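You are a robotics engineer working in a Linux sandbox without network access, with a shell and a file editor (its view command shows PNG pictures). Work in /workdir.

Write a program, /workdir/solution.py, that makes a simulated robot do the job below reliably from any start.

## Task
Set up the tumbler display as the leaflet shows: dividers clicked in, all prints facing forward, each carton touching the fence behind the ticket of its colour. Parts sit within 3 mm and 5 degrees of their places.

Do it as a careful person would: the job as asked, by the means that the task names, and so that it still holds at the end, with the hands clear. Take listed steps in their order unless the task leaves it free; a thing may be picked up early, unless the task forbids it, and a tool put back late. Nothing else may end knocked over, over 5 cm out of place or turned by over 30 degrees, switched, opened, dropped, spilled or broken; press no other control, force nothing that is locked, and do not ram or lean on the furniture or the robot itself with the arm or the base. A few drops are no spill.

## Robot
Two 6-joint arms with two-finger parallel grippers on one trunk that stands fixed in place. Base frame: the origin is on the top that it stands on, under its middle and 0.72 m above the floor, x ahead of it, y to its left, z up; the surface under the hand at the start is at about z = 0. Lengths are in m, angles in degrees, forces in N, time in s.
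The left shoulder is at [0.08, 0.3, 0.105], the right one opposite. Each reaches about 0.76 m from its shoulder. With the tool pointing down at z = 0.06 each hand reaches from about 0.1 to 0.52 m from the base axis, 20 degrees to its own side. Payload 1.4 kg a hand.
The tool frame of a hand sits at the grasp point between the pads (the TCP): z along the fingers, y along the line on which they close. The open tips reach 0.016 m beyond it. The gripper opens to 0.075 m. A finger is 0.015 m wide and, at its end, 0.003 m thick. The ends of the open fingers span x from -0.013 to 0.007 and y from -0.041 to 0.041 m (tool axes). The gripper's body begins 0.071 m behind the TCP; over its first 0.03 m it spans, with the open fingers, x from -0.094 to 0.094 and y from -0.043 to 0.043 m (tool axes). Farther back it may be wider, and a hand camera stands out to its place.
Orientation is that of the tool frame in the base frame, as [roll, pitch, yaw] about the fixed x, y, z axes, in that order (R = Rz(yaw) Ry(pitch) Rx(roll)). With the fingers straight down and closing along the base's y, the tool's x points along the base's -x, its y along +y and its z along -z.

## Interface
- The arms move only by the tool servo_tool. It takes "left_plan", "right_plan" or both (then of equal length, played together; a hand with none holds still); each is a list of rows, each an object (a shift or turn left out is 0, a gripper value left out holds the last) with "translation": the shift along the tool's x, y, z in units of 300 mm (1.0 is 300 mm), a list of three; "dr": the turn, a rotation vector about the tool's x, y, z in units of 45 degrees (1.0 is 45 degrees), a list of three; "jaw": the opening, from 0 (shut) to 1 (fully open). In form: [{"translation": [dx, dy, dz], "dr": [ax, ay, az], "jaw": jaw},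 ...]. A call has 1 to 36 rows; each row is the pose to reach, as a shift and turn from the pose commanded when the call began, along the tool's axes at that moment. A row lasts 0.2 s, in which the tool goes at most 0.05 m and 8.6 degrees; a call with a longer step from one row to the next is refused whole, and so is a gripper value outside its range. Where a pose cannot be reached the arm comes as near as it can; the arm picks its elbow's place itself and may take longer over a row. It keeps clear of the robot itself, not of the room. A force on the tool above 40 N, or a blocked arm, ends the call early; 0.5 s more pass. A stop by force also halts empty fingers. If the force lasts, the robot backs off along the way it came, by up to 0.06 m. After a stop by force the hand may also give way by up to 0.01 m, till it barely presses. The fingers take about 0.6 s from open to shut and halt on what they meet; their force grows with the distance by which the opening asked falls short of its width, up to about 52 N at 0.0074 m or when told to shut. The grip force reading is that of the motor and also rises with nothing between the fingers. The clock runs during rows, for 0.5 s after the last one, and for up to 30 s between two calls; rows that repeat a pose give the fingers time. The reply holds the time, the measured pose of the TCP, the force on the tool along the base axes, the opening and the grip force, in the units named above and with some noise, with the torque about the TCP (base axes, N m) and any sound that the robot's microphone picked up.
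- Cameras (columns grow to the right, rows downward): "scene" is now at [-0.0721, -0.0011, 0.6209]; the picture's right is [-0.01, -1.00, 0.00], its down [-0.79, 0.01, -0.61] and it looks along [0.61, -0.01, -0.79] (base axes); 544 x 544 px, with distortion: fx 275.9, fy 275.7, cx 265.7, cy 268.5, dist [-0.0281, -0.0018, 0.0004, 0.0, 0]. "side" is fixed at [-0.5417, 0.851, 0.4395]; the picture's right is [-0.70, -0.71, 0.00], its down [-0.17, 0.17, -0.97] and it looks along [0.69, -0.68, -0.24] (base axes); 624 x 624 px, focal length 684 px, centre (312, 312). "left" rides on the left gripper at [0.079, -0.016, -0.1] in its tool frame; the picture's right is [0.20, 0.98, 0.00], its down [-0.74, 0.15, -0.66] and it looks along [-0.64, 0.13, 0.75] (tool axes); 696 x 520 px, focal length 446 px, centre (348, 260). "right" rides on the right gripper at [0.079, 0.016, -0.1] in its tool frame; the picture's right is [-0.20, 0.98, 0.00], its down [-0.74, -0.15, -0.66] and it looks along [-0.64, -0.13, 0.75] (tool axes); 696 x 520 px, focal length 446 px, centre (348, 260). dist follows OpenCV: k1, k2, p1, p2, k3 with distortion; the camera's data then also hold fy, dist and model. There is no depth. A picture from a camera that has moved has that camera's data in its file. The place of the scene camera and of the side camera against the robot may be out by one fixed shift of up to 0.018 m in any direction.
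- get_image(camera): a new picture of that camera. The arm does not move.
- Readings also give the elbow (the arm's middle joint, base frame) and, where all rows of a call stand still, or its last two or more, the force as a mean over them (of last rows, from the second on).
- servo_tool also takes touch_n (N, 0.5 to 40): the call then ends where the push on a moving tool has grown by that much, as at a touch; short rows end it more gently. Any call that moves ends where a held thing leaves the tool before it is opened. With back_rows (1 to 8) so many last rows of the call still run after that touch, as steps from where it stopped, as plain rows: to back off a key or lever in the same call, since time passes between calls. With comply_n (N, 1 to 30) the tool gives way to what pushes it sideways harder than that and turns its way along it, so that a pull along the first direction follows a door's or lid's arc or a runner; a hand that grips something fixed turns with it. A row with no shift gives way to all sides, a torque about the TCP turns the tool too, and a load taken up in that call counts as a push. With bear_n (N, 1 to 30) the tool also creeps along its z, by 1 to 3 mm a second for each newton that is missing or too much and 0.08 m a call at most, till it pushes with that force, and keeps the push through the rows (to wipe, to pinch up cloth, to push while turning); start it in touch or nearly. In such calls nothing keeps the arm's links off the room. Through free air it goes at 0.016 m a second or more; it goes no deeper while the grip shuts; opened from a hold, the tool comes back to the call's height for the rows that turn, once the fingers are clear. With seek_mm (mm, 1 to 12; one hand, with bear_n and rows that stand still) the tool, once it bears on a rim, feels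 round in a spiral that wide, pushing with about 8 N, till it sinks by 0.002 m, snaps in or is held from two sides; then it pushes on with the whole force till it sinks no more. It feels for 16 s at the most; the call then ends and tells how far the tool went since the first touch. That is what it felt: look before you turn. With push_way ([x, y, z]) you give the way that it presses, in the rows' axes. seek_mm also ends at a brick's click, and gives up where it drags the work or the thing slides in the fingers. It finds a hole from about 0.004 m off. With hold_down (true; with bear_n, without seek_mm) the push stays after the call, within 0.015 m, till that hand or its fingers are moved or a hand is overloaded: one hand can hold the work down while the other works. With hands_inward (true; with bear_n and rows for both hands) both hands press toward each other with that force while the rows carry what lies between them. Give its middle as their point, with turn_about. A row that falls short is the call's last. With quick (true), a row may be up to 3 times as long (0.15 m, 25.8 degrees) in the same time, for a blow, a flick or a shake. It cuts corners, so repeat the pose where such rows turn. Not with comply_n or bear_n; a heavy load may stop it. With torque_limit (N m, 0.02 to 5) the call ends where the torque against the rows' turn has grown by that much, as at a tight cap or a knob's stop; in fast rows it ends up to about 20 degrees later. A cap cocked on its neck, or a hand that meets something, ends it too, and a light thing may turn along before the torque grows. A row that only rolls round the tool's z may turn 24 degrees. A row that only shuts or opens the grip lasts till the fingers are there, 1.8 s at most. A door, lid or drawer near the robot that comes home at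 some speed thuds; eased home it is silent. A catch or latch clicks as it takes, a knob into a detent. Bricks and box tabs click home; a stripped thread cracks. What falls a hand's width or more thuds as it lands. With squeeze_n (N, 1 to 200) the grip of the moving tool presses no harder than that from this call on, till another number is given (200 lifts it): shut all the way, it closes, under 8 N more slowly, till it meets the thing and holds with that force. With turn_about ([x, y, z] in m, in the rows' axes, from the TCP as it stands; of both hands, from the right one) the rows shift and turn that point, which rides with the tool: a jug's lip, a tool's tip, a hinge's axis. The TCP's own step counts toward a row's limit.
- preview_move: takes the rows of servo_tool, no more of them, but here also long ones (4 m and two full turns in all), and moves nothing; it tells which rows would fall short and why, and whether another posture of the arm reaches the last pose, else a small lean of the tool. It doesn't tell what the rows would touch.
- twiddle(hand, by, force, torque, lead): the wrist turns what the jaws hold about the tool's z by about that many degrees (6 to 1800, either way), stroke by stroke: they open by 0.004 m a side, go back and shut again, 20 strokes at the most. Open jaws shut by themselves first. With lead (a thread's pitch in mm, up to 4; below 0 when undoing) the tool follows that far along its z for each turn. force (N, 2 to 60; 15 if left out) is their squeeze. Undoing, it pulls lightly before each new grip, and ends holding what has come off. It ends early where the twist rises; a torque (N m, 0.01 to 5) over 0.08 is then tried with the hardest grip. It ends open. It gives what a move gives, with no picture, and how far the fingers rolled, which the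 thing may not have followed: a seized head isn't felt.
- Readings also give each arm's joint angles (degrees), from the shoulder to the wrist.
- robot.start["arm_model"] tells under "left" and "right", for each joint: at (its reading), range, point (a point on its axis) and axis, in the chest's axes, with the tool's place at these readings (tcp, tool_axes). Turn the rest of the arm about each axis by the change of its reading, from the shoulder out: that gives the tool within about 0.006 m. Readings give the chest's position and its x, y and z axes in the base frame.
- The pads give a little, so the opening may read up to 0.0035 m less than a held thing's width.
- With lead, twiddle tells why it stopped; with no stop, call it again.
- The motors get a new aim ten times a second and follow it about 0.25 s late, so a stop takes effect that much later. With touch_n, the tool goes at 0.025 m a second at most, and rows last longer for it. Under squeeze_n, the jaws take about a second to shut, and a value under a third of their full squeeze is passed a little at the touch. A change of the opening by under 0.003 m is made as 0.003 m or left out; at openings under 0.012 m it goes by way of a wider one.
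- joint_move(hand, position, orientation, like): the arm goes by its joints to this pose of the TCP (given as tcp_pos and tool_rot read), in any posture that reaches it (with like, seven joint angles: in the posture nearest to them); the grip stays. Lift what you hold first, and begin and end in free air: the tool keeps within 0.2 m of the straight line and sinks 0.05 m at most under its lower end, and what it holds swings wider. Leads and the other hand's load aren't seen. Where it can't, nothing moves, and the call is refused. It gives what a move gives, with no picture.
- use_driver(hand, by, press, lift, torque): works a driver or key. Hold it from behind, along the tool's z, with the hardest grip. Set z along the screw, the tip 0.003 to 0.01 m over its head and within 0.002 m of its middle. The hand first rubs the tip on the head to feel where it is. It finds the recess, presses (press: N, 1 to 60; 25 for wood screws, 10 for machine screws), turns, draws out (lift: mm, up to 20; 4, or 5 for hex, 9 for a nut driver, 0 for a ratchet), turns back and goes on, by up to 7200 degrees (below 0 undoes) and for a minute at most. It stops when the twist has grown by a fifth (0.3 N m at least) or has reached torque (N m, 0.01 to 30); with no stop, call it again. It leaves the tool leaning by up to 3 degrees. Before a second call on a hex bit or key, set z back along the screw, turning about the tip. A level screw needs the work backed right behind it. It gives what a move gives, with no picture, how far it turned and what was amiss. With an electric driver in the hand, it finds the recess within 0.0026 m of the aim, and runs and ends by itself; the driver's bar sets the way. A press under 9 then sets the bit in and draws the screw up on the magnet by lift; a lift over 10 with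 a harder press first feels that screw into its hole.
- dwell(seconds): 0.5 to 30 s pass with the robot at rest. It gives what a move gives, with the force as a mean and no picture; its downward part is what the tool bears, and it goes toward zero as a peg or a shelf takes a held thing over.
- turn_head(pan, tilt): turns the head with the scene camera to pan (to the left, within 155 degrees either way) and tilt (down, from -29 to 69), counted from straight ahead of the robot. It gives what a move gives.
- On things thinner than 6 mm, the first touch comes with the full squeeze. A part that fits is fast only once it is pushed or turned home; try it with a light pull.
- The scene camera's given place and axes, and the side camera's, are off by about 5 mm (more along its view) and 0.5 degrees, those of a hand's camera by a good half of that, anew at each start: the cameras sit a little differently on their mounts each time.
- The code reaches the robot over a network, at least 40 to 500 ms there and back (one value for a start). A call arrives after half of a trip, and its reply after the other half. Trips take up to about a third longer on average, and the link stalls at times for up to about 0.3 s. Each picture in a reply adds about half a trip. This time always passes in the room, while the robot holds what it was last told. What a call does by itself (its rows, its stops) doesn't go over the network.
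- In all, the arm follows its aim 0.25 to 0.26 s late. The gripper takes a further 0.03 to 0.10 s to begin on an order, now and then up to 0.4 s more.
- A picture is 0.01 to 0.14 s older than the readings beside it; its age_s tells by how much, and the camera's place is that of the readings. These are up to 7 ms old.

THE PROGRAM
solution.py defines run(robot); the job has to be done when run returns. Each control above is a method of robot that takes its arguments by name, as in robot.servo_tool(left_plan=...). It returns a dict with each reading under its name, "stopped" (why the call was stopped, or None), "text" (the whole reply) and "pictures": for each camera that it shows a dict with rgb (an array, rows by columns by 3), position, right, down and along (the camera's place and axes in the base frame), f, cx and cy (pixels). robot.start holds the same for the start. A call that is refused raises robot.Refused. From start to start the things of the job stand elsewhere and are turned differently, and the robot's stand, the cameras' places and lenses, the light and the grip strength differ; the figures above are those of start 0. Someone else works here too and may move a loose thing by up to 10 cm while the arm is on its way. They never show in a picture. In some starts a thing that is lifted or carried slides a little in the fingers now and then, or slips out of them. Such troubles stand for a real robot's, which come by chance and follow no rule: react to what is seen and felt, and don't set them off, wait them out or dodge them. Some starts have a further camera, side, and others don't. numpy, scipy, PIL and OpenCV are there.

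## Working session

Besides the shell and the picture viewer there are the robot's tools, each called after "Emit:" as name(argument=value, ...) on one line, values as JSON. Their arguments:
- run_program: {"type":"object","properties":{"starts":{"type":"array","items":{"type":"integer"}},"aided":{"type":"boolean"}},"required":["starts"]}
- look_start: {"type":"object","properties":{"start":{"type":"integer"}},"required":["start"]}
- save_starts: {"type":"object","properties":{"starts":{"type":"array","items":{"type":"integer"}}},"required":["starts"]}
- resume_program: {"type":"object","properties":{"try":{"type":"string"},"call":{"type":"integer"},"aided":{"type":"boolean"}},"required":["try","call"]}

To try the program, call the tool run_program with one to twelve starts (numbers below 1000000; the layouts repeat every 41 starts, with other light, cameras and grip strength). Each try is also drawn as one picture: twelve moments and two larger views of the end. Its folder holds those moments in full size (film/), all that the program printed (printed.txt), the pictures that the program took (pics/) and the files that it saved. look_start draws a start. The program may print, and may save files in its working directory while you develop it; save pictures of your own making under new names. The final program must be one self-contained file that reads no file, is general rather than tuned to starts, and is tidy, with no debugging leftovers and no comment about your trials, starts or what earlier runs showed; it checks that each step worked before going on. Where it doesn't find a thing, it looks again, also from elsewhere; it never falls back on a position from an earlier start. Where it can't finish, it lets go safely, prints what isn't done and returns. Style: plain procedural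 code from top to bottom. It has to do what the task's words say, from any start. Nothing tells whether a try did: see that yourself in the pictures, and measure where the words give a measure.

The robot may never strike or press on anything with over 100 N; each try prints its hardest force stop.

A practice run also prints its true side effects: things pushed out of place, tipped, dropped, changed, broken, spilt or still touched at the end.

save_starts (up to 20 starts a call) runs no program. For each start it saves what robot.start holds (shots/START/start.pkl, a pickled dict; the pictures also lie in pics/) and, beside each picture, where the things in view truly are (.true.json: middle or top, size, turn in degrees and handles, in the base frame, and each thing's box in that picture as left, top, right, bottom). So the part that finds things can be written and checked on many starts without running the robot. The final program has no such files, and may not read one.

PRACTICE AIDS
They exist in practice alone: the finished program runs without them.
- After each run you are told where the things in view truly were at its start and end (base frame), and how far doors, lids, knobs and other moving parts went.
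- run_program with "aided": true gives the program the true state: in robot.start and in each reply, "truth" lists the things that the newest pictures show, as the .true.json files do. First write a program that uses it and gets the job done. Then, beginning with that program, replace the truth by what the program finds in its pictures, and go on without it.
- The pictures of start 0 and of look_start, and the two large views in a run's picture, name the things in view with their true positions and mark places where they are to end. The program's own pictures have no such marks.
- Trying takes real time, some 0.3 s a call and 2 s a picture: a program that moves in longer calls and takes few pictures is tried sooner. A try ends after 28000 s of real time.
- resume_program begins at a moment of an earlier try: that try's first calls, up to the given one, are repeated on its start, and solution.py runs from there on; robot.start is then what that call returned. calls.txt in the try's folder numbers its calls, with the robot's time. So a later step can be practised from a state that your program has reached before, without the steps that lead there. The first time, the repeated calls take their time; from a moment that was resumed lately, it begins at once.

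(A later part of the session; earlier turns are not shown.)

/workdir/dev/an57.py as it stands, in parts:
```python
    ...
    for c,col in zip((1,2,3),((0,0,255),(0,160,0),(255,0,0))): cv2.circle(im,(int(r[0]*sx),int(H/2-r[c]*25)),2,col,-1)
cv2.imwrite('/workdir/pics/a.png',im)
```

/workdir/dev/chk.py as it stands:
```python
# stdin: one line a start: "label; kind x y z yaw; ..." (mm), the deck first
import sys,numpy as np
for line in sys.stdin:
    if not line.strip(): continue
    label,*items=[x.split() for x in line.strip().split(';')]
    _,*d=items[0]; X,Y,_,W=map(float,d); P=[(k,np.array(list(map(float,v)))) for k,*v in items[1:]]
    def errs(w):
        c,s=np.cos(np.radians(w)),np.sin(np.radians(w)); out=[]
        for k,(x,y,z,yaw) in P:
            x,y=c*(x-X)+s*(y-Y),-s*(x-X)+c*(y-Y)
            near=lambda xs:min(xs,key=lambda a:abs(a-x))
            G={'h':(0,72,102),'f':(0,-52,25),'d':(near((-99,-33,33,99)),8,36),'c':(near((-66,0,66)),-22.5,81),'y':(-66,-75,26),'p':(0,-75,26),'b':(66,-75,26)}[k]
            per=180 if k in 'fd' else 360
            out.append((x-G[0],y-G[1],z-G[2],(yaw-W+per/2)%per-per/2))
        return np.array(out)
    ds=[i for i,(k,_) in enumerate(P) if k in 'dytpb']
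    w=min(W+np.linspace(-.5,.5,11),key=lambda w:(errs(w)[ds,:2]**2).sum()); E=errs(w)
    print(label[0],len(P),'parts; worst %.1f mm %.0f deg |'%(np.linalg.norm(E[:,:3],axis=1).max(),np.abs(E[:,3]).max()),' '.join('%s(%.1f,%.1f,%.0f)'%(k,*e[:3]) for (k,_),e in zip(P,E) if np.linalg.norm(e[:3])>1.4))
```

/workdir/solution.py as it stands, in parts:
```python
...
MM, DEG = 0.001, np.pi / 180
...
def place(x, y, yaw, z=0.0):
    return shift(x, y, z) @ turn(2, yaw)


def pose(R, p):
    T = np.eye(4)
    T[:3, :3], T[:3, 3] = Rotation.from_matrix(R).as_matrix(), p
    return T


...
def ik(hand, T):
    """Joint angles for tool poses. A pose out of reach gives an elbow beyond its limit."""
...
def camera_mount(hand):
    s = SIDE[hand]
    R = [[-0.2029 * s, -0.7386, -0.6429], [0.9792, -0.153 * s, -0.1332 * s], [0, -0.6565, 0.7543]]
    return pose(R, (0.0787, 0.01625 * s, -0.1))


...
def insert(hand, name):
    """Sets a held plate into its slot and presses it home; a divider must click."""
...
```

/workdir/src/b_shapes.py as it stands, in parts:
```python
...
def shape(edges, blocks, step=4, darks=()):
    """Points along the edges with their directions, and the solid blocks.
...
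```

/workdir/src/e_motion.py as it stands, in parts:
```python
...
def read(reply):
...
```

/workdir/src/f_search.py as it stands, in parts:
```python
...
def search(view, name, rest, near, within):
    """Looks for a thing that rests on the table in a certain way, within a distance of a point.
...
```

Emit:
run_program(starts=[3003,3004,3005,3006])

```text
start 3003: the program ran to its end; ended at 2305 s after 1364 calls; force stops 0; side effects: none; picture: runs/053_start3003/film.png
truly, at the start (base frame, m): display deck middle [0.333, 0.018, 0.019], turned 13.0 degrees; front fence middle [0.438, 0.3, 0.023], turned -90.0 degrees; header board middle [0.484, 0.3, 0.1], turned -90.0 degrees; little tumbler carton middle [0.483, -0.327, 0.063], turned 82.0 degrees; yellow price ticket middle [0.27, -0.28, 0.024], turned -90.0 degrees; little tumbler carton middle [0.362, -0.322, 0.063], turned 30.0 degrees; pink price ticket middle [0.27, -0.342, 0.024], turned -90.0 degrees; little tumbler carton middle [0.438, -0.145, 0.063], turned 80.0 degrees; blue price ticket middle [0.27, -0.218, 0.024], turned -90.0 degrees; lane divider middle [0.31, 0.33, 0.034], turned -90.0 degrees; lane divider middle [0.31, 0.29, 0.034], turned -90.0 degrees; lane divider middle [0.31, 0.25, 0.034], turned -90.0 degrees; lane divider middle [0.31, 0.21, 0.034], turned -90.0 degrees; leaflet middle [0.687, -0.019, 0.133], turned -87.0 degrees
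truly, at the end (base frame, m): display deck middle [0.301, -0.009, 0.019], turned -108.0 degrees; front fence middle [0.252, 0.008, 0.025], turned -108.0 degrees; header board middle [0.367, -0.031, 0.102], turned -108.0 degrees; little tumbler carton middle [0.301, 0.06, 0.081], turned -108.0 degrees; yellow price ticket middle [0.25, 0.078, 0.026], turned -108.0 degrees; little tumbler carton middle [0.28, -0.003, 0.081], turned -108.0 degrees; pink price ticket middle [0.229, 0.015, 0.026], turned -108.0 degrees; little tumbler carton middle [0.259, -0.066, 0.081], turned -108.0 degrees; blue price ticket middle [0.208, -0.048, 0.026], turned -108.0 degrees; lane divider middle [0.298, -0.043, 0.036], turned -108.0 degrees; lane divider middle [0.277, -0.106, 0.036], turned -108.0 degrees; lane divider middle [0.339, 0.082, 0.036], turned -108.0 degrees; lane divider middle [0.319, 0.02, 0.036], turned -108.0 degrees
The display is set up.

start 3004: the program ran to its end; ended at 2256 s after 1336 calls; force stops 0; side effects: none; picture: runs/053_start3004/film.png
truly, at the start (base frame, m): display deck middle [0.384, -0.189, 0.019], turned 76.0 degrees; front fence middle [0.388, 0.15, 0.023], turned -90.0 degrees; header board middle [0.434, 0.15, 0.1], turned -90.0 degrees; little tumbler carton middle [0.447, -0.457, 0.063], turned 52.0 degrees; yellow price ticket middle [0.22, -0.43, 0.024], turned -90.0 degrees; little tumbler carton middle [0.317, -0.475, 0.063], turned 80.0 degrees; pink price ticket middle [0.22, -0.492, 0.024], turned -90.0 degrees; little tumbler carton middle [0.281, -0.394, 0.063], turned -97.0 degrees; blue price ticket middle [0.22, -0.368, 0.024], turned -90.0 degrees; lane divider middle [0.26, 0.18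, 0.034], turned -90.0 degrees; lane divider middle [0.26, 0.14, 0.034], turned -90.0 degrees; lane divider middle [0.26, 0.1, 0.034], turned -90.0 degrees; lane divider middle [0.26, 0.06, 0.034], turned -90.0 degrees; tumbler shipping case middle [0.65, 0.36, 0.068], turned -87.0 degrees
truly, at the end (base frame, m): display deck middle [0.374, -0.147, 0.019], turned 8.0 degrees; front fence middle [0.381, -0.199, 0.025], turned -172.0 degrees; header board middle [0.366, -0.078, 0.102], turned 8.0 degrees; little tumbler carton middle [0.31, -0.178, 0.081], turned 8.0 degrees; yellow price ticket middle [0.319, -0.231, 0.026], turned 8.0 degrees; little tumbler carton middle [0.38, -0.169, 0.081], turned 8.0 degrees; pink price ticket middle [0.384, -0.222, 0.026], turned 8.0 degrees; little tumbler carton middle [0.443, -0.161, 0.081], turned 8.0 degrees; blue price ticket middle [0.45, -0.213, 0.026], turned 8.0 degrees; lane divider middle [0.471, -0.126, 0.036], turned 8.0 degrees; lane divider middle [0.275, -0.152, 0.036], turned 8.0 degrees; lane divider middle [0.34, -0.143, 0.036], turned 8.0 degrees; lane divider middle [0.406, -0.135, 0.036], turned 7.0 degrees
Trouble: the pink carton does not sit right
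Trouble: the blue carton does not sit right
The display is set up.

start 3005: the program ran to its end; ended at 3287 s after 2068 calls; force stops 0; side effects: none; picture: runs/053_start3005/film.png
truly, at the start (base frame, m): display deck middle [0.361, 0.043, 0.019], turned 140.0 degrees; front fence middle [0.593, 0.185, 0.023], turned -135.0 degrees; header board middle [0.625, 0.153, 0.1], turned -135.0 degrees; little tumbler carton middle [0.101, -0.142, 0.063], turned 40.0 degrees; yellow price ticket middle [0.064, -0.106, 0.024], turned -135.0 degrees; little tumbler carton middle [0.223, -0.243, 0.063], turned 79.0 degrees; pink price ticket middle [0.02, -0.15, 0.024], turned -135.0 degrees; little tumbler carton middle [0.247, -0.062, 0.063], turned 79.0 degrees; blue price ticket middle [0.107, -0.062, 0.024], turned -135.0 degrees; lane divider middle [0.523, 0.297, 0.034], turned -135.0 degrees; lane divider middle [0.495, 0.269, 0.034], turned -135.0 degrees; lane divider middle [0.467, 0.24, 0.034], turned -135.0 degrees; lane divider middle [0.438, 0.212, 0.034], turned -135.0 degrees; leaflet middle [0.461, -0.291, 0.133], turned -128.0 degrees
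truly, at the end (base frame, m): display deck middle [0.263, 0.156, 0.019], turned -84.0 degrees; front fence middle [0.21, 0.149, 0.025], turned 96.0 degrees; header board middle [0.336, 0.164, 0.102], turned -84.0 degrees; little tumbler carton middle [0.234, 0.22, 0.081], turned -84.0 degrees; yellow price ticket middle [0.18, 0.213, 0.026], turned -84.0 degrees; little tumbler carton middle [0.242, 0.155, 0.081], turned -86.0 degrees; pink price ticket middle [0.187, 0.148, 0.026], turned -84.0 degrees; little tumbler carton middle [0.274, 0.093, 0.059], turned -84.0 degrees; blue price ticket middle [0.195, 0.082, 0.026], turned -84.0 degrees; lane divider middle [0.274, 0.124, 0.036], turned -83.0 degrees; lane divider middle [0.267, 0.189, 0.036], turned -83.0 degrees; lane divider middle [0.26, 0.255, 0.036], turned -83.0 degrees; lane divider middle [0.282, 0.058, 0.036], turned -84.0 degrees
Trouble: the fence does not go home
Trouble: the fence sticks on the rim of its slot
Trouble: the fence sticks on the rim of its slot
Trouble: the fence does not find its slot
Trouble: the deck is not where it was
Trouble: the arm did not get there
Trouble: the blue carton is not where it was
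Trouble: the blue carton is not where it was
Trouble: the blue carton is not where it was
Trouble: the blue carton is not where it was
Trouble: the blue carton is not where it was
Trouble: the blue carton is not where it was
Trouble: the blue carton is not where it was
Trouble: the blue carton is not where it was
Not done: the carton at 66 mm (the blue carton is not where it was).

start 3006: the program ran to its end; ended at 1852 s after 1069 calls; force stops 0; side effects: none; picture: runs/053_start3006/film.png
truly, at the start (base frame, m): display deck middle [0.366, 0.006, 0.019], turned -171.0 degrees; front fence middle [0.438, 0.3, 0.023], turned -90.0 degrees; header board middle [0.484, 0.3, 0.1], turned -90.0 degrees; little tumbler carton middle [0.472, -0.275, 0.063], turned 95.0 degrees; yellow price ticket middle [0.27, -0.28, 0.024], turned -90.0 degrees; little tumbler carton middle [0.489, -0.378, 0.063], turned -1.0 degrees; pink price ticket middle [0.27, -0.342, 0.024], turned -90.0 degrees; little tumbler carton middle [0.38, -0.228, 0.063], turned 121.0 degrees; blue price ticket middle [0.27, -0.218, 0.024], turned -90.0 degrees; lane divider middle [0.31, 0.33, 0.034], turned -90.0 degrees; lane divider middle [0.31, 0.29, 0.034], turned -90.0 degrees; lane divider middle [0.31, 0.25, 0.034], turned -90.0 degrees; lane divider middle [0.31, 0.21, 0.034], turned -90.0 degrees; leaflet middle [0.666, -0.053, 0.133], turned -102.0 degrees
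truly, at the end (base frame, m): display deck middle [0.389, -0.021, 0.019], turned -130.0 degrees; front fence middle [0.349, 0.013, 0.025], turned 50.0 degrees; header board middle [0.445, -0.067, 0.102], turned -130.0 degrees; little tumbler carton middle [0.416, 0.044, 0.081], turned -129.0 degrees; yellow price ticket middle [0.374, 0.079, 0.026], turned -130.0 degrees; little tumbler carton middle [0.372, -0.006, 0.081], turned -130.0 degrees; pink price ticket middle [0.331, 0.028, 0.026], turned -130.0 degrees; little tumbler carton middle [0.329, -0.057, 0.081], turned -130.0 degrees; blue price ticket middle [0.288, -0.023, 0.026], turned -130.0 degrees; lane divider middle [0.332, -0.101, 0.036], turned -130.0 degrees; lane divider middle [0.374, -0.051, 0.036], turned -130.0 degrees; lane divider middle [0.459, 0.05, 0.036], turned -130.0 degrees; lane divider middle [0.417, 0.0, 0.036], turned -130.0 degrees
Trouble: the pink carton does not sit right
The display is set up.
```

```bash
cd /workdir; python3 dev/chk.py <<'E'
3003; D 301 -9 19 -108; f 252 8 25 -108; h 367 -31 102 -108; c 301 60 81 -108; y 250 78 26 -108; c 280 -3 81 -108; p 229 15 26 -108; c 259 -66 81 -108; b 208 -48 26 -108; d 298 -43 36 -108; d 277 -106 36 -108; d 339 82 36 -108; d 319 20 36 -108
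3004; D 374 -147 19 8; f 381 -199 25 -172; h 366 -78 102 8; c 310 -178 81 8; y 319 -231 26 8; c 380 -169 81 8; p 384 -222 26 8; c 443 -161 81 8; b 450 -213 26 8; d 471 -126 36 8; d 275 -152 36 8; d 340 -143 36 8; d 406 -135 36 7
3006; D 389 -21 19 -130; f 349 13 25 50; h 445 -67 102 -130; c 416 44 81 -129; y 374 79 26 -130; c 372 -6 81 -130; p 331 28 26 -130; c 329 -57 81 -130; b 288 -23 26 -130; d 332 -101 36 -130; d 374 -51 36 -130; d 459 50 36 -130; d 417 0 36 -130
E
ls runs/053_start3005 runs/053_start3005/pics | head -20; ls runs/053_start3005/pics | wc -l
```

```text
3003 12 parts; worst 2.4 mm 0 deg | h(0.0,-2.4,0) c(1.3,0.6,0)
3004 12 parts; worst 3.0 mm 1 deg | h(1.3,-2.6,0) c(-1.6,0.4,0) c(3.0,-0.1,0)
3006 12 parts; worst 1.7 mm 1 deg | c(-1.1,1.3,0)
runs/053_start3005:
calls.txt
film
film.png
pics
printed.txt
solution.py

runs/053_start3005/pics:
000_left.json
000_left.png
000_right.json
000_right.png
000_scene.json
000_scene.png
000_side.json
000_side.png
002_left.json
002_left.png
005_right.json
1238
```

View /workdir/runs/053_start3005/film.png

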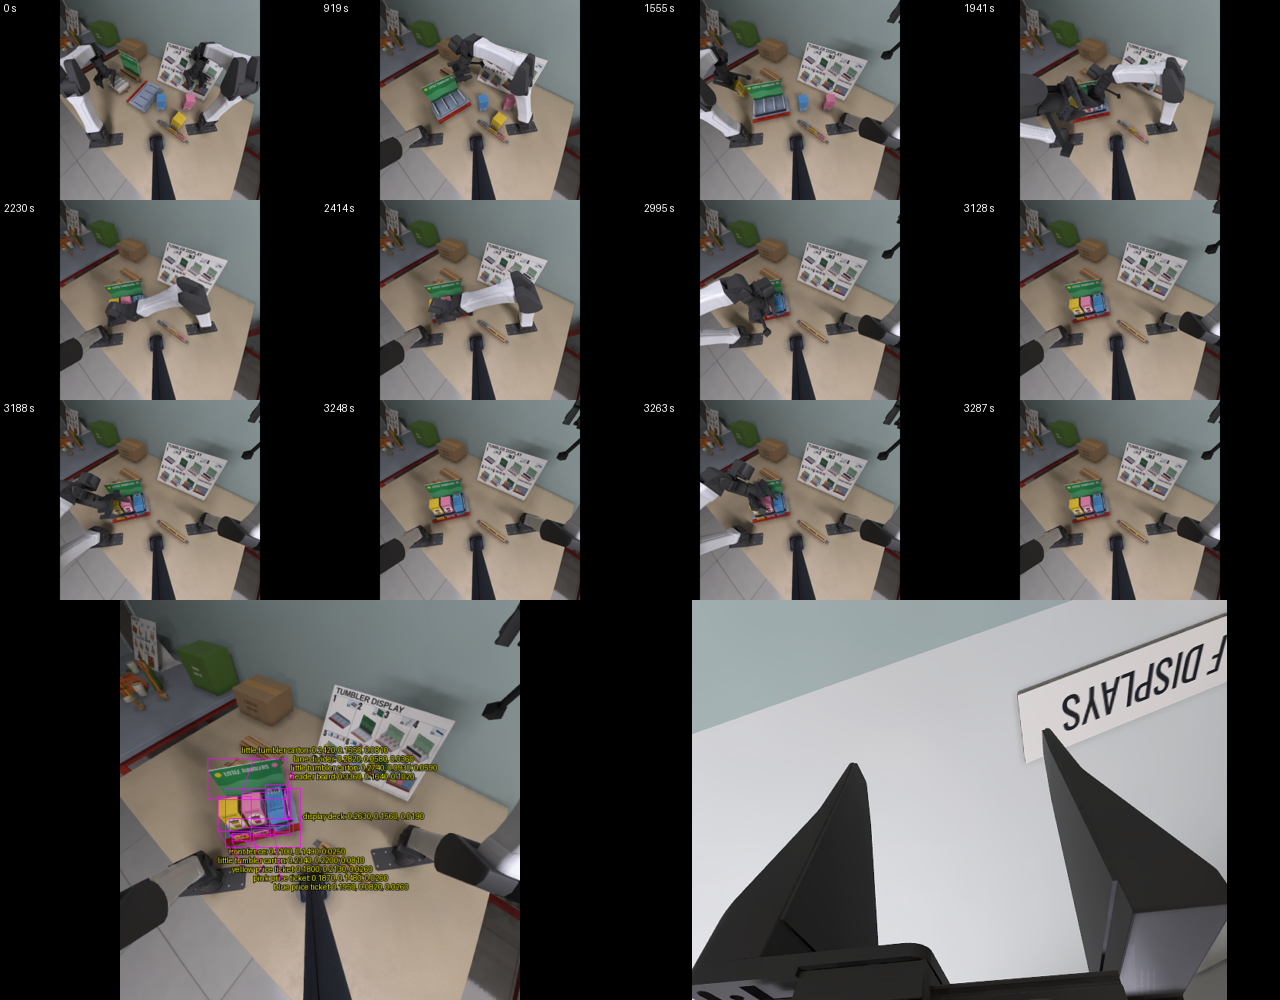

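```bash
cd /workdir; R=runs/053_start3005; cat $R/printed.txt | head -20; awk '$2>2380' $R/calls.txt | head -3; ls $R/film; ls $R/pics | grep png | awk -F_ '$1+0>1500' | sort -n | tr '\n' ' ' | sed 's/\.png//g; s/_right/r/g; s/_left/l/g; s/_scene/s/g'; cat $R/pics/$(ls $R/pics | grep json | sort -n | tail -1) | head -30
```

```text
Trouble: the fence does not go home
Trouble: the fence sticks on the rim of its slot
Trouble: the fence sticks on the rim of its slot
Trouble: the fence does not find its slot
Trouble: the deck is not where it was
Trouble: the arm did not get there
Trouble: the blue carton is not where it was
Trouble: the blue carton is not where it was
Trouble: the blue carton is not where it was
Trouble: the blue carton is not where it was
Trouble: the blue carton is not where it was
Trouble: the blue carton is not where it was
Trouble: the blue carton is not where it was
Trouble: the blue carton is not where it was
Not done: the carton at 66 mm (the blue carton is not where it was).
1493 2381.8 s turn_head
1494 2385.3 s servo_tool
1495 2390.7 s servo_tool
00_0s.png
01_919s.png
02_1555s.png
03_1941s.png
04_2230s.png
05_2414s.png
06_2995s.png
07_3128s.png
08_3188s.png
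09_3248s.png
10_3263s.png
11_3287s.png
1503r 1506r 1509r 1512r 1515r 1519r 1522r 1525r 1527r 1532l 1533s 1534s 1536s 1540r 1542r 1544r 1548r 1550r 1552r 1553s 1555r 1556s 1589r 1592r 1595r 1598r 1601r 1604r 1607r 1610r 1613r 1616r 1619r 1622r 1625r 1628r 1631r 1634r 1637r 1640r 1643r 1645r 1654r 1657r 1660r 1663r 1666r 1669r 1672r 1675r 1678r 1681r 1684r 1687r 1690r 1693r 1696r 1699r 1702r 1705r 1708r 1710r 1718r 1721r 1724r 1727r 1730r 1733r 1736r 1739r 1742r 1745r 1748r 1751r 1754r 1757r 1760r 1764r 1767r 1770r 1773r 1775r 1783r 1786r 1789r 1792r 1795r 1798r 1801r 1804r 1807r 1810r 1813r 1816r 1819r 1822r 1825r 1828r 1831r 1834r 1837r 1839r 1847r 1850r 1853r 1856r 1859r 1862r 1865r 1868r 1871r 1874r 1877r 1881r 1884r 1887r 1890r 1893r 1896r 1899r 1902r 1904r 1909l 1910s 1911s 1914r 1916r 1920r 1922r 1923s 1925r 1926s 1961r 1964r 1967r 1970r 1973r 1976r 1979r 1982r 1985r 1988r 1990r 1995l 1996s 1998l 2002r 2005l 2007l 2010r 2011s 2013r 2015r 2017s 2019l 2020s 2023r 2025r 2027r 2034s 2036l 2037s 2040r 2042r 2049s 2051l 2052s 2055r 2057r 2059s 2061l 2064r 2065s 2067r 2069r 2071s 2073l 2074s 2077r 2079r 2081s 2083l 2084s 2087r 2089r 2091r 2098s 2099s 2101s 2104l 2105s 2106s 2108s 2112r 2114r {"position": [0.2356, -0.0968, 0.1276], "right": [-0.986, 0.0193, 0.1655], "down": [0.1665, 0.0808, 0.9827], "along": [0.0056, 0.9966, -0.0828], "f": 446.1, "cx": 348.0, "cy": 260.0, "age_s": 0.103}
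```

```bash
cd /workdir; cat > dev/pv.py <<'E'
import sys,cv2,numpy as np,glob
# usage: pv.py RUN cols n[:x0,y0,x1,y1] ...  (pictures of an unaided run)
R,c=sys.argv[1],int(sys.argv[2]); ims=[]
for a in sys.argv[3:]:
    p=a.split(':'); n=glob.glob(f'/workdir/runs/{R}/pics/{int(p[0]):03d}_*.png')[0]; i=cv2.imread(n)
    if len(p)>1: x0,y0,x1,y1=map(int,p[1].split(',')); i=i[y0:y1,x0:x1]
    s=min(520/i.shape[0],696/i.shape[1]); i=cv2.resize(i,None,fx=s,fy=s,interpolation=cv2.INTER_CUBIC)
    o=np.zeros((520,696,3),'u1'); o[:i.shape[0],:i.shape[1]]=i[:520,:696]
    cv2.putText(o,n.split('/')[-1][:-4],(5,510),0,1.2,(0,255,255),2); ims.append(o)
while len(ims)%c: ims.append(ims[0]*0)
im=np.vstack([np.hstack(ims[i:i+c]) for i in range(0,len(ims),c)])
if im.shape[1]>1600: im=cv2.resize(im,None,fx=1600/im.shape[1],fy=1600/im.shape[1],interpolation=cv2.INTER_AREA)
cv2.imwrite('/workdir/pics/a.png',im)
E
C=60,160,330,360; python3 dev/pv.py 053_start3005 4 1533:$C 1553:$C 1589 1904 1910:$C 1923:$C 1961 1990 1995 1996:$C 1998 2002 2005 2007 2010 2011:$C
```

```text
(no output)
```

View /workdir/pics/a.png

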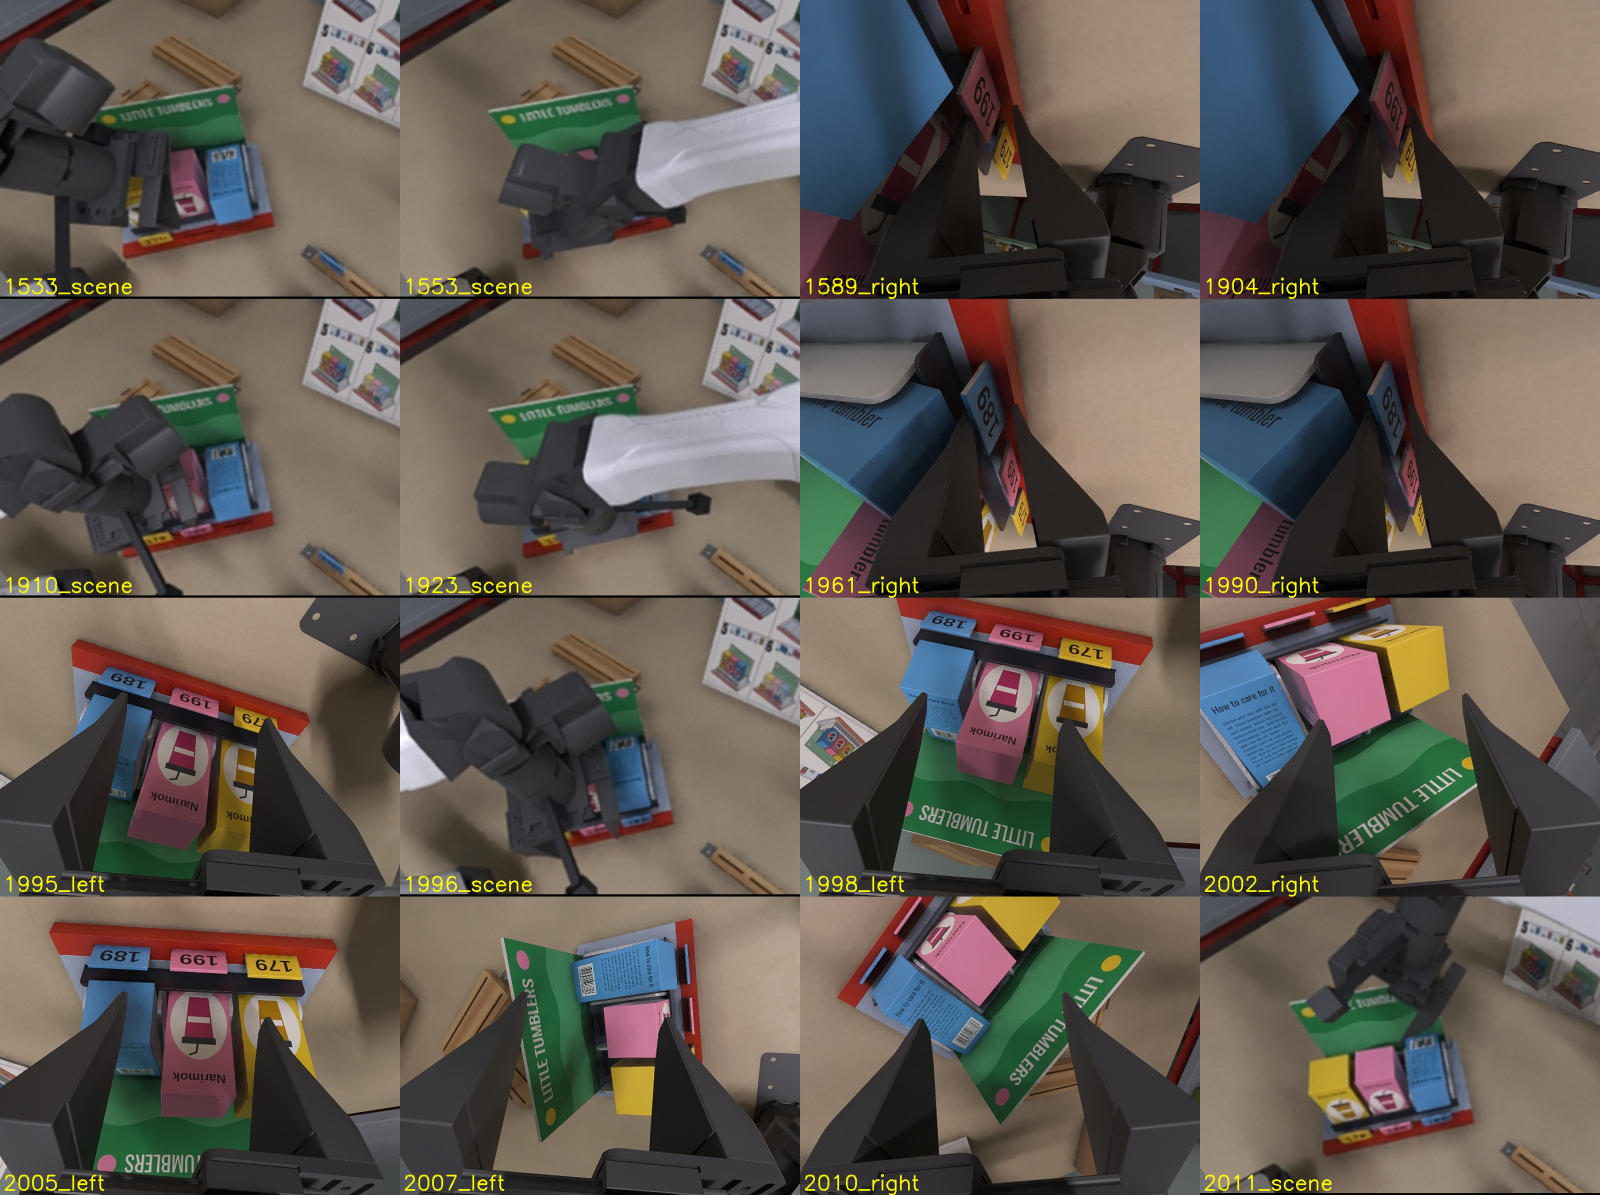

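```bash
cd /workdir; R=runs/053_start3005; ls $R/pics | grep png | awk -F_ '$1+0>1180 && $1+0<1535' | sort -n | tr '\n' ' ' | sed 's/\.png//g; s/_right/r/g; s/_left/l/g; s/_scene/s/g'; echo; grep -c . $R/calls.txt; awk '$2>2130 && $2<2420' $R/calls.txt | awk '{printf "%s:%d:%s ", $1,$2,substr($4,1,1)}'
```

```text
1182l 1183s 1188l 1189s 1192r 1195r 1197r 1201r 1205l 1206r 1208l 1209r 1220l 1221r 1241l 1242r 1263l 1264r 1269l 1270s 1272l 1274l 1276l 1278l 1281l 1283l 1286l 1289l 1295l 1297l 1299l 1300s 1304r 1307r 1309r 1311r 1315r 1317r 1319r 1320s 1321r 1322s 1325s 1326s 1327s 1329r 1336s 1337s 1339r 1341r 1342s 1344r 1345s 1379r 1382r 1385r 1388r 1391r 1394r 1397r 1400r 1403r 1406r 1409r 1412r 1414r 1422r 1426r 1429r 1432r 1435r 1438r 1441r 1444r 1447r 1449r 1457r 1460r 1463r 1466r 1469r 1472r 1475r 1478r 1481r 1484r 1487r 1489r 1497r 1500r 1503r 1506r 1509r 1512r 1515r 1519r 1522r 1525r 1527r 1532l 1533s 1534s 
2068
1314:2131:s 1315:2132:s 1316:2133:s 1317:2134:s 1318:2137:s 1319:2139:s 1320:2142:s 1321:2144:s 1322:2146:s 1323:2147:s 1324:2148:s 1325:2149:s 1326:2152:s 1327:2155:s 1328:2158:s 1329:2159:s 1330:2161:s 1331:2163:s 1332:2165:s 1333:2167:s 1334:2169:s 1335:2171:s 1336:2173:s 1337:2173:g 1338:2175:s 1339:2176:s 1340:2177:g 1341:2178:s 1342:2180:s 1343:2180:g 1344:2182:s 1345:2183:s 1346:2184:g 1347:2185:s 1348:2187:s 1349:2187:g 1350:2189:s 1351:2190:s 1352:2191:g 1353:2192:s 1354:2194:s 1355:2194:g 1356:2196:s 1357:2198:s 1358:2198:g 1359:2200:s 1360:2201:s 1361:2202:g 1362:2203:s 1363:2205:s 1364:2205:g 1365:2207:s 1366:2209:s 1367:2209:g 1368:2211:s 1369:2212:s 1370:2212:g 1371:2214:s 1372:2214:g 1373:2216:s 1374:2218:s 1375:2220:s 1376:2222:s 1377:2224:s 1378:2226:s 1379:2227:s 1380:2228:g 1381:2229:s 1382:2231:s 1383:2231:g 1384:2233:s 1385:2234:s 1386:2234:g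 1387:2236:s 1388:2238:s 1389:2238:g 1390:2240:s 1391:2242:s 1392:2242:g 1393:2244:s 1394:2245:s 1395:2246:g 1396:2247:s 1397:2249:s 1398:2249:g 1399:2251:s 1400:2252:s 1401:2253:g 1402:2254:s 1403:2256:s 1404:2256:g 1405:2258:s 1406:2258:g 1407:2260:s 1408:2262:s 1409:2264:s 1410:2266:s 1411:2268:s 1412:2270:s 1413:2271:s 1414:2271:g 1415:2273:s 1416:2274:s 1417:2275:g 1418:2276:s 1419:2278:s 1420:2278:g 1421:2280:s 1422:2282:s 1423:2282:g 1424:2284:s 1425:2285:s 1426:2285:g 1427:2287:s 1428:2289:s 1429:2289:g 1430:2291:s 1431:2292:s 1432:2293:g 1433:2294:s 1434:2296:s 1435:2296:g 1436:2298:s 1437:2299:s 1438:2300:g 1439:2301:s 1440:2303:s 1441:2303:g 1442:2305:s 1443:2306:s 1444:2307:g 1445:2309:s 1446:2309:g 1447:2311:s 1448:2312:s 1449:2314:s 1450:2316:s 1451:2319:s 1452:2321:s 1453:2322:s 1454:2323:g 1455:2325:s 1456:2326:s 1457:2326:g 1458:2328:s 1459:2330:s 1460:2330:g 1461:2332:s 1462:2333:s 1463:2333:g 1464:2335:s 1465:2337:s 1466:2337:g 1467:2339:s 1468:2340:s 1469:2340:g 1470:2342:s 1471:2344:s 1472:2344:g 1473:2346:s 1474:2347:s 1475:2348:g 1476:2349:s 1477:2351:s 1478:2351:g 1479:2353:s 1480:2354:s 1481:2355:g 1482:2356:s 1483:2357:g 1484:2358:s 1485:2360:s 1486:2368:s 1487:2372:s 1488:2372:g 1489:2373:g 1490:2374:g 1491:2377:t 1492:2378:g 1493:2381:t 1494:2385:s 1495:2390:s 1496:2391:g 1497:2392:s 1498:2392:g 1499:2394:s 1500:2395:g 1501:2397:s 1502:2398:s 1503:2400:s 1504:2401:g 1505:2406:s 1506:2407:g 1507:2409:s 1508:2409:g 1509:2410:g 1510:2413:s 1511:2413:g 1512:2413:g 1513:2416:s 1514:2417:s 1515:2418:s 1516:2419:s 
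```

```bash
cd /workdir; C=60,160,330,360; python3 dev/pv.py 053_start3005 4 1297 1300:$C 1307 1311 1315 1317 1319 1320:$C 1321 1322:$C 1325:$C 1327:$C 1329 1336:$C 1339 1342:$C
```

```text
(no output)
```

View /workdir/pics/a.png

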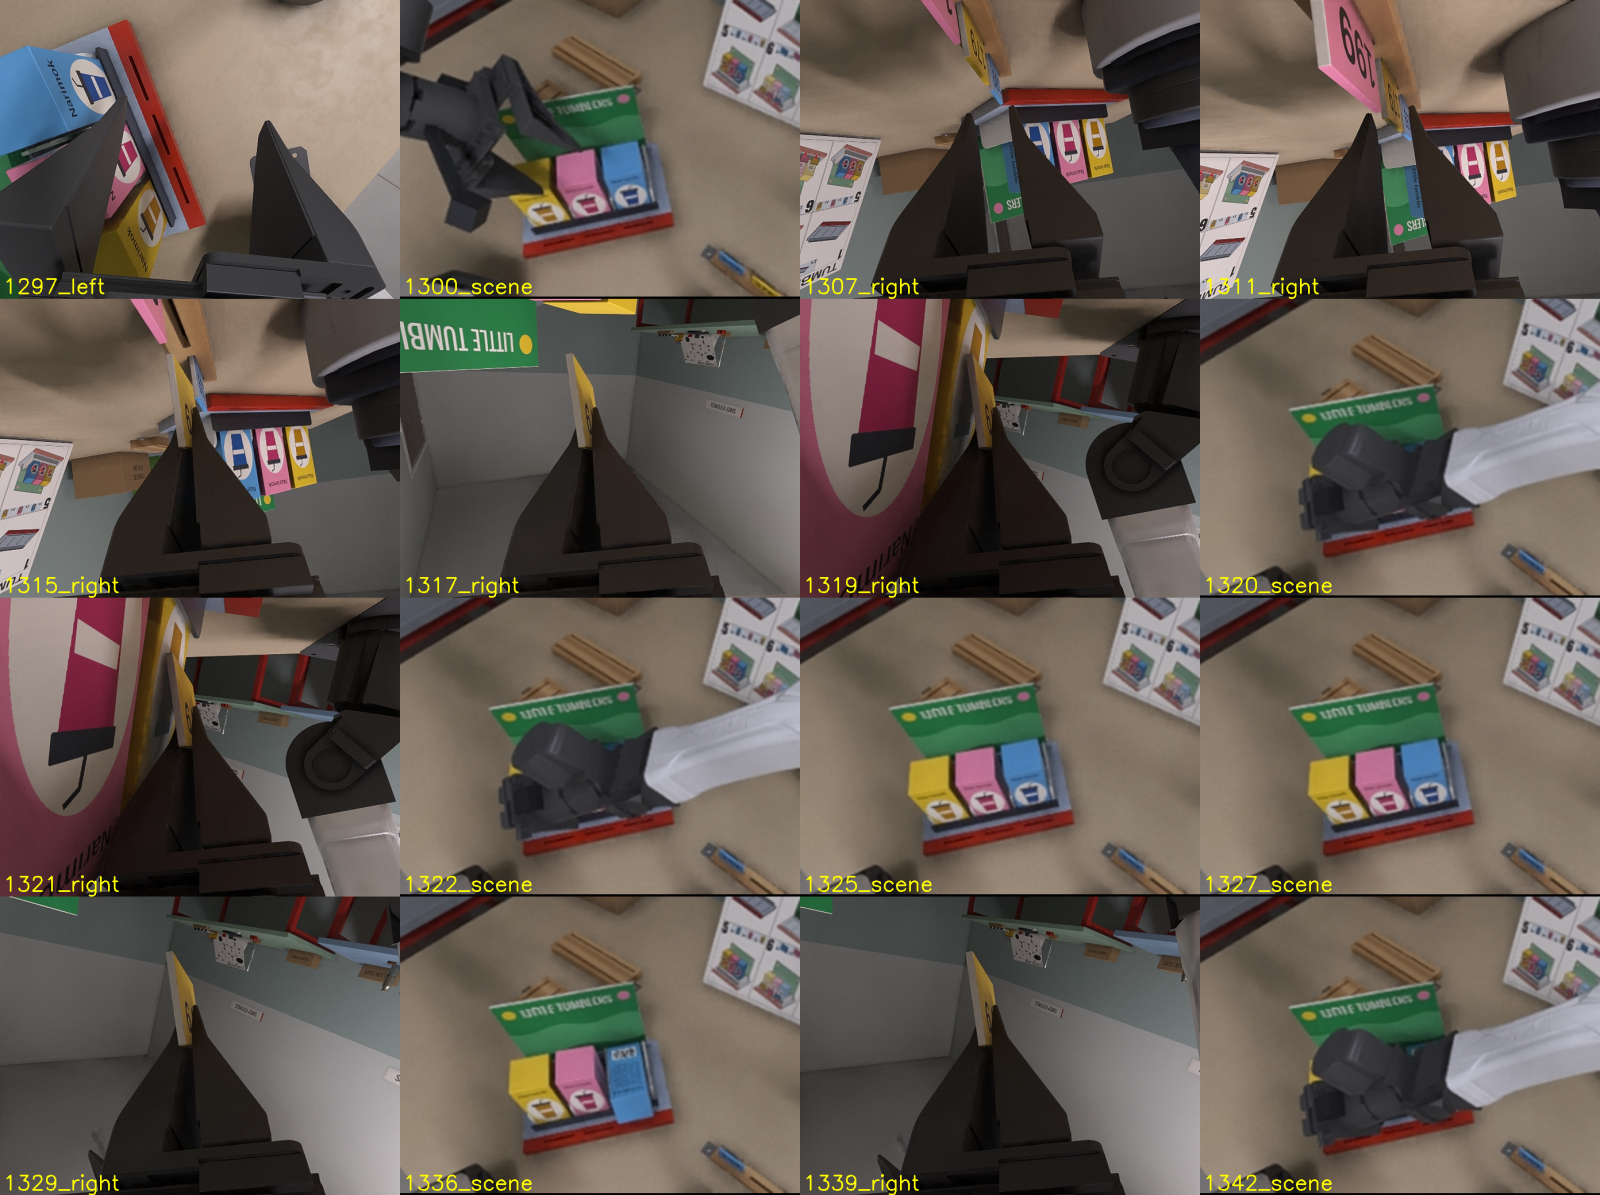

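```bash
cd /workdir; python3 - <<'E'
import glob,json,sys,numpy as np
sys.path.insert(0,'.')
from solution import *
R='runs/053_start3005'
calls=[l.split() for l in open(R+'/calls.txt')]
gi=[c for c in calls if c[3]=='get_image']
P=sorted([p for p in glob.glob(R+'/pics/*.json') if not p.split('/')[-1].startswith('000')],key=lambda p:int(p.split('/')[-1].split('_')[0]))
print(len(gi),len(P))
D=place(.263,.156,-84*DEG)
for c,p in zip(gi,P):
    n=int(p.split('/')[-1].split('_')[0])
    if 1310<n<1346:
        j=json.load(open(p)); s=''
        if 'right' in p:
            T=pose(np.c_[j['right'],j['down'],j['along']],j['position']); tool=T@inv(camera_mount('right'))
            s='cam in deck %s tcp %s q %s'%(((inv(D)@T)[:3,3]/MM).round(),((inv(D)@tool)[:3,3]/MM).round(),(ik('right',tool)/DEG).round())
        print(c[0],c[1],p.split('/')[-1],s)
for c in calls[1270:1305]: print(*c,end=' | ')
E
```

```text
615 615
1269 2040.9 1311_right.json cam in deck [ 316. -335.   66.] tcp [ 250. -226.   50.] q [114. -35. 150.  46.  41.  62.]
1273 2046.3 1315_right.json cam in deck [ 309. -324.   87.] tcp [ 242. -215.   71.] q [109. -37. 147.  47.  39.  56.]
1275 2050.9 1317_right.json cam in deck [ 147. -125.  171.] tcp [ 37. -73. 211.] q [ 76. -10. 121.   0.   7. -13.]
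1277 2056.2 1319_right.json cam in deck [ 59. -73.  85.] tcp [-68. -59.  97.] q [ 75.  22. 103.  -1.  -6. -27.]
1278 2056.8 1320_scene.json 
1279 2057.4 1321_right.json cam in deck [ 59. -73.  84.] tcp [-68. -59.  96.] q [ 75.  22. 103.  -1.  -6. -27.]
1280 2057.9 1322_scene.json 
1283 2067.6 1325_scene.json 
1284 2068.1 1326_scene.json 
1285 2070.8 1327_scene.json 
1287 2076.9 1329_right.json cam in deck [ 71. -47. 198.] tcp [-51. -33. 235.] q [ 72.  10.  96.   5.  -7. -29.]
1294 2100.9 1336_scene.json 
1295 2101.5 1337_scene.json 
1297 2108.6 1339_right.json cam in deck [ 59. -70. 196.] tcp [-62. -55. 234.] q [ 75.  10.  95.   5.  -5. -26.]
1299 2113.0 1341_right.json cam in deck [ 62. -84.  84.] tcp [-66. -72.  93.] q [ 77.  21. 103.  -0.  -6. -27.]
1300 2113.5 1342_scene.json 
1302 2116.9 1344_right.json cam in deck [  60. -103.   57.] tcp [-68. -90.  65.] q [ 79.  23. 107.  -5.  -5. -24.]
1303 2117.5 1345_scene.json 
1271 2044.2 s servo_tool | 1272 2046.0 s servo_tool | 1273 2046.3 s get_image | 1274 2050.6 s servo_tool | 1275 2050.9 s get_image | 1276 2055.7 s servo_tool | 1277 2056.2 s get_image | 1278 2056.8 s get_image | 1279 2057.4 s get_image | 1280 2057.9 s get_image | 1281 2059.5 s servo_tool | 1282 2067.3 s servo_tool | 1283 2067.6 s get_image | 1284 2068.1 s get_image | 1285 2070.8 s get_image | 1286 2076.6 s servo_tool | 1287 2076.9 s get_image | 1288 2083.3 s servo_tool | 1289 2088.3 s servo_tool | 1290 2090.6 s servo_tool | 1291 2093.0 s servo_tool | 1292 2099.4 s servo_tool | 1293 2100.6 s servo_tool | 1294 2100.9 s get_image | 1295 2101.5 s get_image | 1296 2108.3 s servo_tool | 1297 2108.6 s get_image | 1298 2112.6 s servo_tool | 1299 2113.0 s get_image | 1300 2113.5 s get_image | 1301 2116.7 s servo_tool | 1302 2116.9 s get_image | 1303 2117.5 s get_image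 | 1304 2119.8 s servo_tool | 1305 2121.2 s servo_tool | 
```

```bash
cd /workdir; for d in runs/03[569]_* runs/043_* runs/051_*; do awk -v d=${d#runs/} '/^PLAN|^NUDGE|^REVIEW|^DRAG/{s=$1" "$2" "$3} /MOVED.*carton/{ if (s !~ /carton/) print d, s, $0}' $d/out.txt; done | sed 's/little tumbler //' | cut -c1-150 | head -50; ls -d runs/03[569]_* runs/043_* runs/051_* | wc -l
```

```text
035_start270 DRAG right header   MOVED ('carton', -2) [-67.0 -23.0 0.0] -> [-66.9 -18.8 0.0] v 252
035_start270 DRAG right header   MOVED ('carton', 0) [0.9 -22.2 0.0] -> [1.8 -19.8 0.0] v 252
035_start270 DRAG left header   MOVED ('carton', -2) [-66.9 -18.8 0.0] -> [-66.5 -16.3 0.0] v 275
035_start270 DRAG left header   MOVED ('carton', 2) [68.8 -21.4 0.0] -> [65.8 -22.7 0.0] v 275
035_start270 DRAG left header   MOVED ('carton', 2) [65.8 -22.7 0.0] -> [68.4 -19.6 0.0] v 277
035_start271 DRAG left header   MOVED ('carton', 2) [68.7 -22.1 0.0] -> [68.6 -18.4 0.0] v 249
035_start271 DRAG left header   MOVED ('carton', 0) [2.3 -23.1 0.0] -> [1.6 -20.2 0.0] v 251
035_start271 DRAG left header   MOVED ('carton', 2) [68.6 -18.4 0.0] -> [69.1 -15.9 0.0] v 251
036_start274 PLAN ticket 2   MOVED ('carton', -2) [-66.5 -21.2 0.0] -> [-67.9 -14.1 0.0] v 248
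039_start262 DRAG right header   MOVED ('carton', 0) [2.9 -23.1 0.0] -> [2.5 -20.4 0.0] v 348
039_start262 DRAG right header   MOVED ('carton', 2) [66.1 -24.5 1.0] -> [66.7 -22.0 0.0] v 348
039_start262 DRAG right header   MOVED ('carton', -2) [-63.8 -20.7 1.0] -> [-64.9 -18.2 0.0] v 391
043_start262 DRAG right header   MOVED ('carton', -2) [-65.9 -21.4 0.0] -> [-64.9 -24.3 1.0] v 374
043_start262 DRAG right header   MOVED ('carton', -2) [-64.9 -24.3 1.0] -> [-65.5 -22.1 0.0] v 464
043_start262 NUDGE fence right   MOVED ('carton', 2) [66.3 -24.5 2.0] -> [65.1 -21.6 0.0] v 677
043_start281 NUDGE fence left   MOVED ('carton', 2) [66.4 -24.5 2.0] -> [67.2 -21.9 0.0] v 260
043_start281 NUDGE fence left   MOVED ('carton', -2) [-65.1 -24.2 1.0] -> [-65.1 -22.0 0.0] v 261
051_start253 NUDGE fence left   MOVED ('carton', 2) [67.4 -25.4 2.0] -> [66.4 -22.7 0.0] v 230
051_start253 PLAN ticket 1   MOVED ('carton', 0) [1.4 -22.3 0.0] -> [-0.6 -19.3 0.0] v 286
27
```

```bash
cd /workdir; python3 - <<'E'
import glob,re,numpy as np
rows=[]
for d in sorted(glob.glob('runs/03[569]_*')+glob.glob('runs/043_*')+glob.glob('runs/051_*')):
    L=open(d+'/out.txt').read().splitlines(); kind=None
    for i,l in enumerate(L):
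        if l.startswith('PLAN'): kind=l.split()[1] if 'carton' not in l else 'carton'; hand='right' if ' right ' in l else 'left'
        if l.startswith('  ways') and kind=='ticket':
            j=i+1; out=[]
            while not L[j].startswith(('  offset','RAISE')):
                x=L[j]
                if 'travel '+hand in x: out.append('T'+re.search(r'gap \[.*?(\S+)\]',x)[1])
                m=re.search(r'v\d+ (\w+) +(deck|ticket \d~?) (ok|MISS) (\S+) z=(\S+) \[(.*?) \|',x)
                if m and (m[2]=='deck' or m[1]!=hand): out.append('%s:%s%s'%('own' if m[1]==hand else m[1][0] if m[1]=='scene' else 'o',m[2][0],'%.0f'%np.linalg.norm([float(a) for a in m[6].split()]) if m[3]=='ok' else '-'))
                j+=1
            rows.append(d[-3:]+' '+' '.join(out))
for a,b in zip(rows[::2],rows[1::2]): print('%-60s %s'%(a,b))
E
```

```text
266 T19 own:d3 s:d0 s:t-                                     266 T19 o:d4 own:d3 o:t1
266 T19 own:d2 o:d2 o:t2                                     267 T14 own:d3 T14 o:d1 own:d1 o:t0
267 T17 own:d- T17 own:d6 s:d0 s:t-                          267 T17 own:d7 T17 own:d2 o:d6 o:t-
268 T19 o:d5 own:d2 o:t1                                     268 T19 o:d8 own:d1 o:t0
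268 T19 o:d2 own:d4 o:t1                                     269 T18 o:d7 own:d5 o:t2
269 T18 o:d8 own:d6 o:t2                                     269 T18 o:d2 own:d4 o:t2
270 T18 o:d5 own:d5 o:t3                                     270 T18 o:d5 own:d4 o:t1
270 T18 o:d3 own:d3 o:t0                                     271 T16 own:d9 T16 o:d6 own:d1 o:t2
271 T12 own:d5 T12 o:d6 own:d2 o:t2                          271 T17 own:d10 T17 o:d6 own:d1 o:t1
272 T9 own:d- T9 o:d3 own:d8 o:t3                            272 T15 own:d7 T15 own:d3 o:d- o:t7
272 T18 own:d5 T18 own:d1 o:d8 o:t-                          273 T11 own:d- T11 o:d5 own:d8 o:t1
273 T18 own:d- T18 o:d3 own:d8 o:t1                          273 T18 own:d4 T18 own:d3 o:d- o:t8
274 T16 own:d7 T16 o:d4 own:d0 o:t1                          274 T18 own:d9 o:d6 o:t-
274 T18 own:d3 o:d7 o:t2                                     275 T20 own:d6 s:d0 s:t-
275 T18 o:d13 own:d7 o:t0                                    275 T20 o:d7 own:d5 o:t1
276 T18 o:d8 own:d5 o:t0                                     276 T18 o:d3 own:d2 o:t1
276 T18 o:d8 own:d6 o:t2                                     277 T18 o:d5 own:d5 o:t3
277 T18 o:d10 own:d9 o:t2                                    277 T18 own:d5 o:d13 o:t1
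278 T18 own:d7 T18 o:d5 own:d2 o:t4                          278 T18 own:d4 T18 o:d2 own:d1 o:t3
278 T18 own:d4 T18 o:d3 own:d1 o:t1                          279 T18 own:d8 o:d13 o:t-
279 T18 o:d3 own:d3 o:t2                                     279 T18 o:d3 own:d3 o:t2
279 T17 T17 o:t1                                             279 T18 o:d7 own:d11 o:t-
279 T18 own:d3 o:d10 o:t-                                    279 T18 o:d6 own:d12 o:t-
279 T18 own:d6 o:d8 o:t1                                     280 T2 own:d4 T2 o:d2 own:d1 o:t1
280 T17 own:d4 T17 o:d5 own:d- o:t-                          280 T17 own:d4 T17 o:d6 own:d1 o:t5
262 T17 own:d8 T17 o:d2 own:d1 o:t1                          262 T17 own:d5 T17 o:d3 own:d1 o:t1
262 T17 own:d7 T17 o:d14 own:d1 o:t4                         281 T19 o:d4 own:d5 o:t2
281 T19 o:d4 own:d10 o:t1                                    281 T19 own:d6 o:d2 o:t-
283 T17 own:d4 T17 o:d13 own:d0 o:t1                         283 T17 own:d5 T17 o:d5 own:d1 o:t-
283 T17 own:d7 T17 o:d2 own:d1 o:t-                          284 T18 o:d7 own:d11 o:t-
284 T19 o:d5 own:d12 o:t3                                    284 T19 own:d3 o:d8 o:t1
253 T9 own:d- T9 o:d6 own:d6 o:t2                            253 T15
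253 T18 o:d5 own:d7 o:t6                                     253 T19 own:d6 s:d0 s:t0
285 T18 own:d4 T18 o:d5 own:d1 o:t1                          285 T18
286 T19 o:d5 own:d5 o:t0                                     286 T19
286 T28 o:t2                                                 286 T19 o:d6 own:d6 o:t1
```

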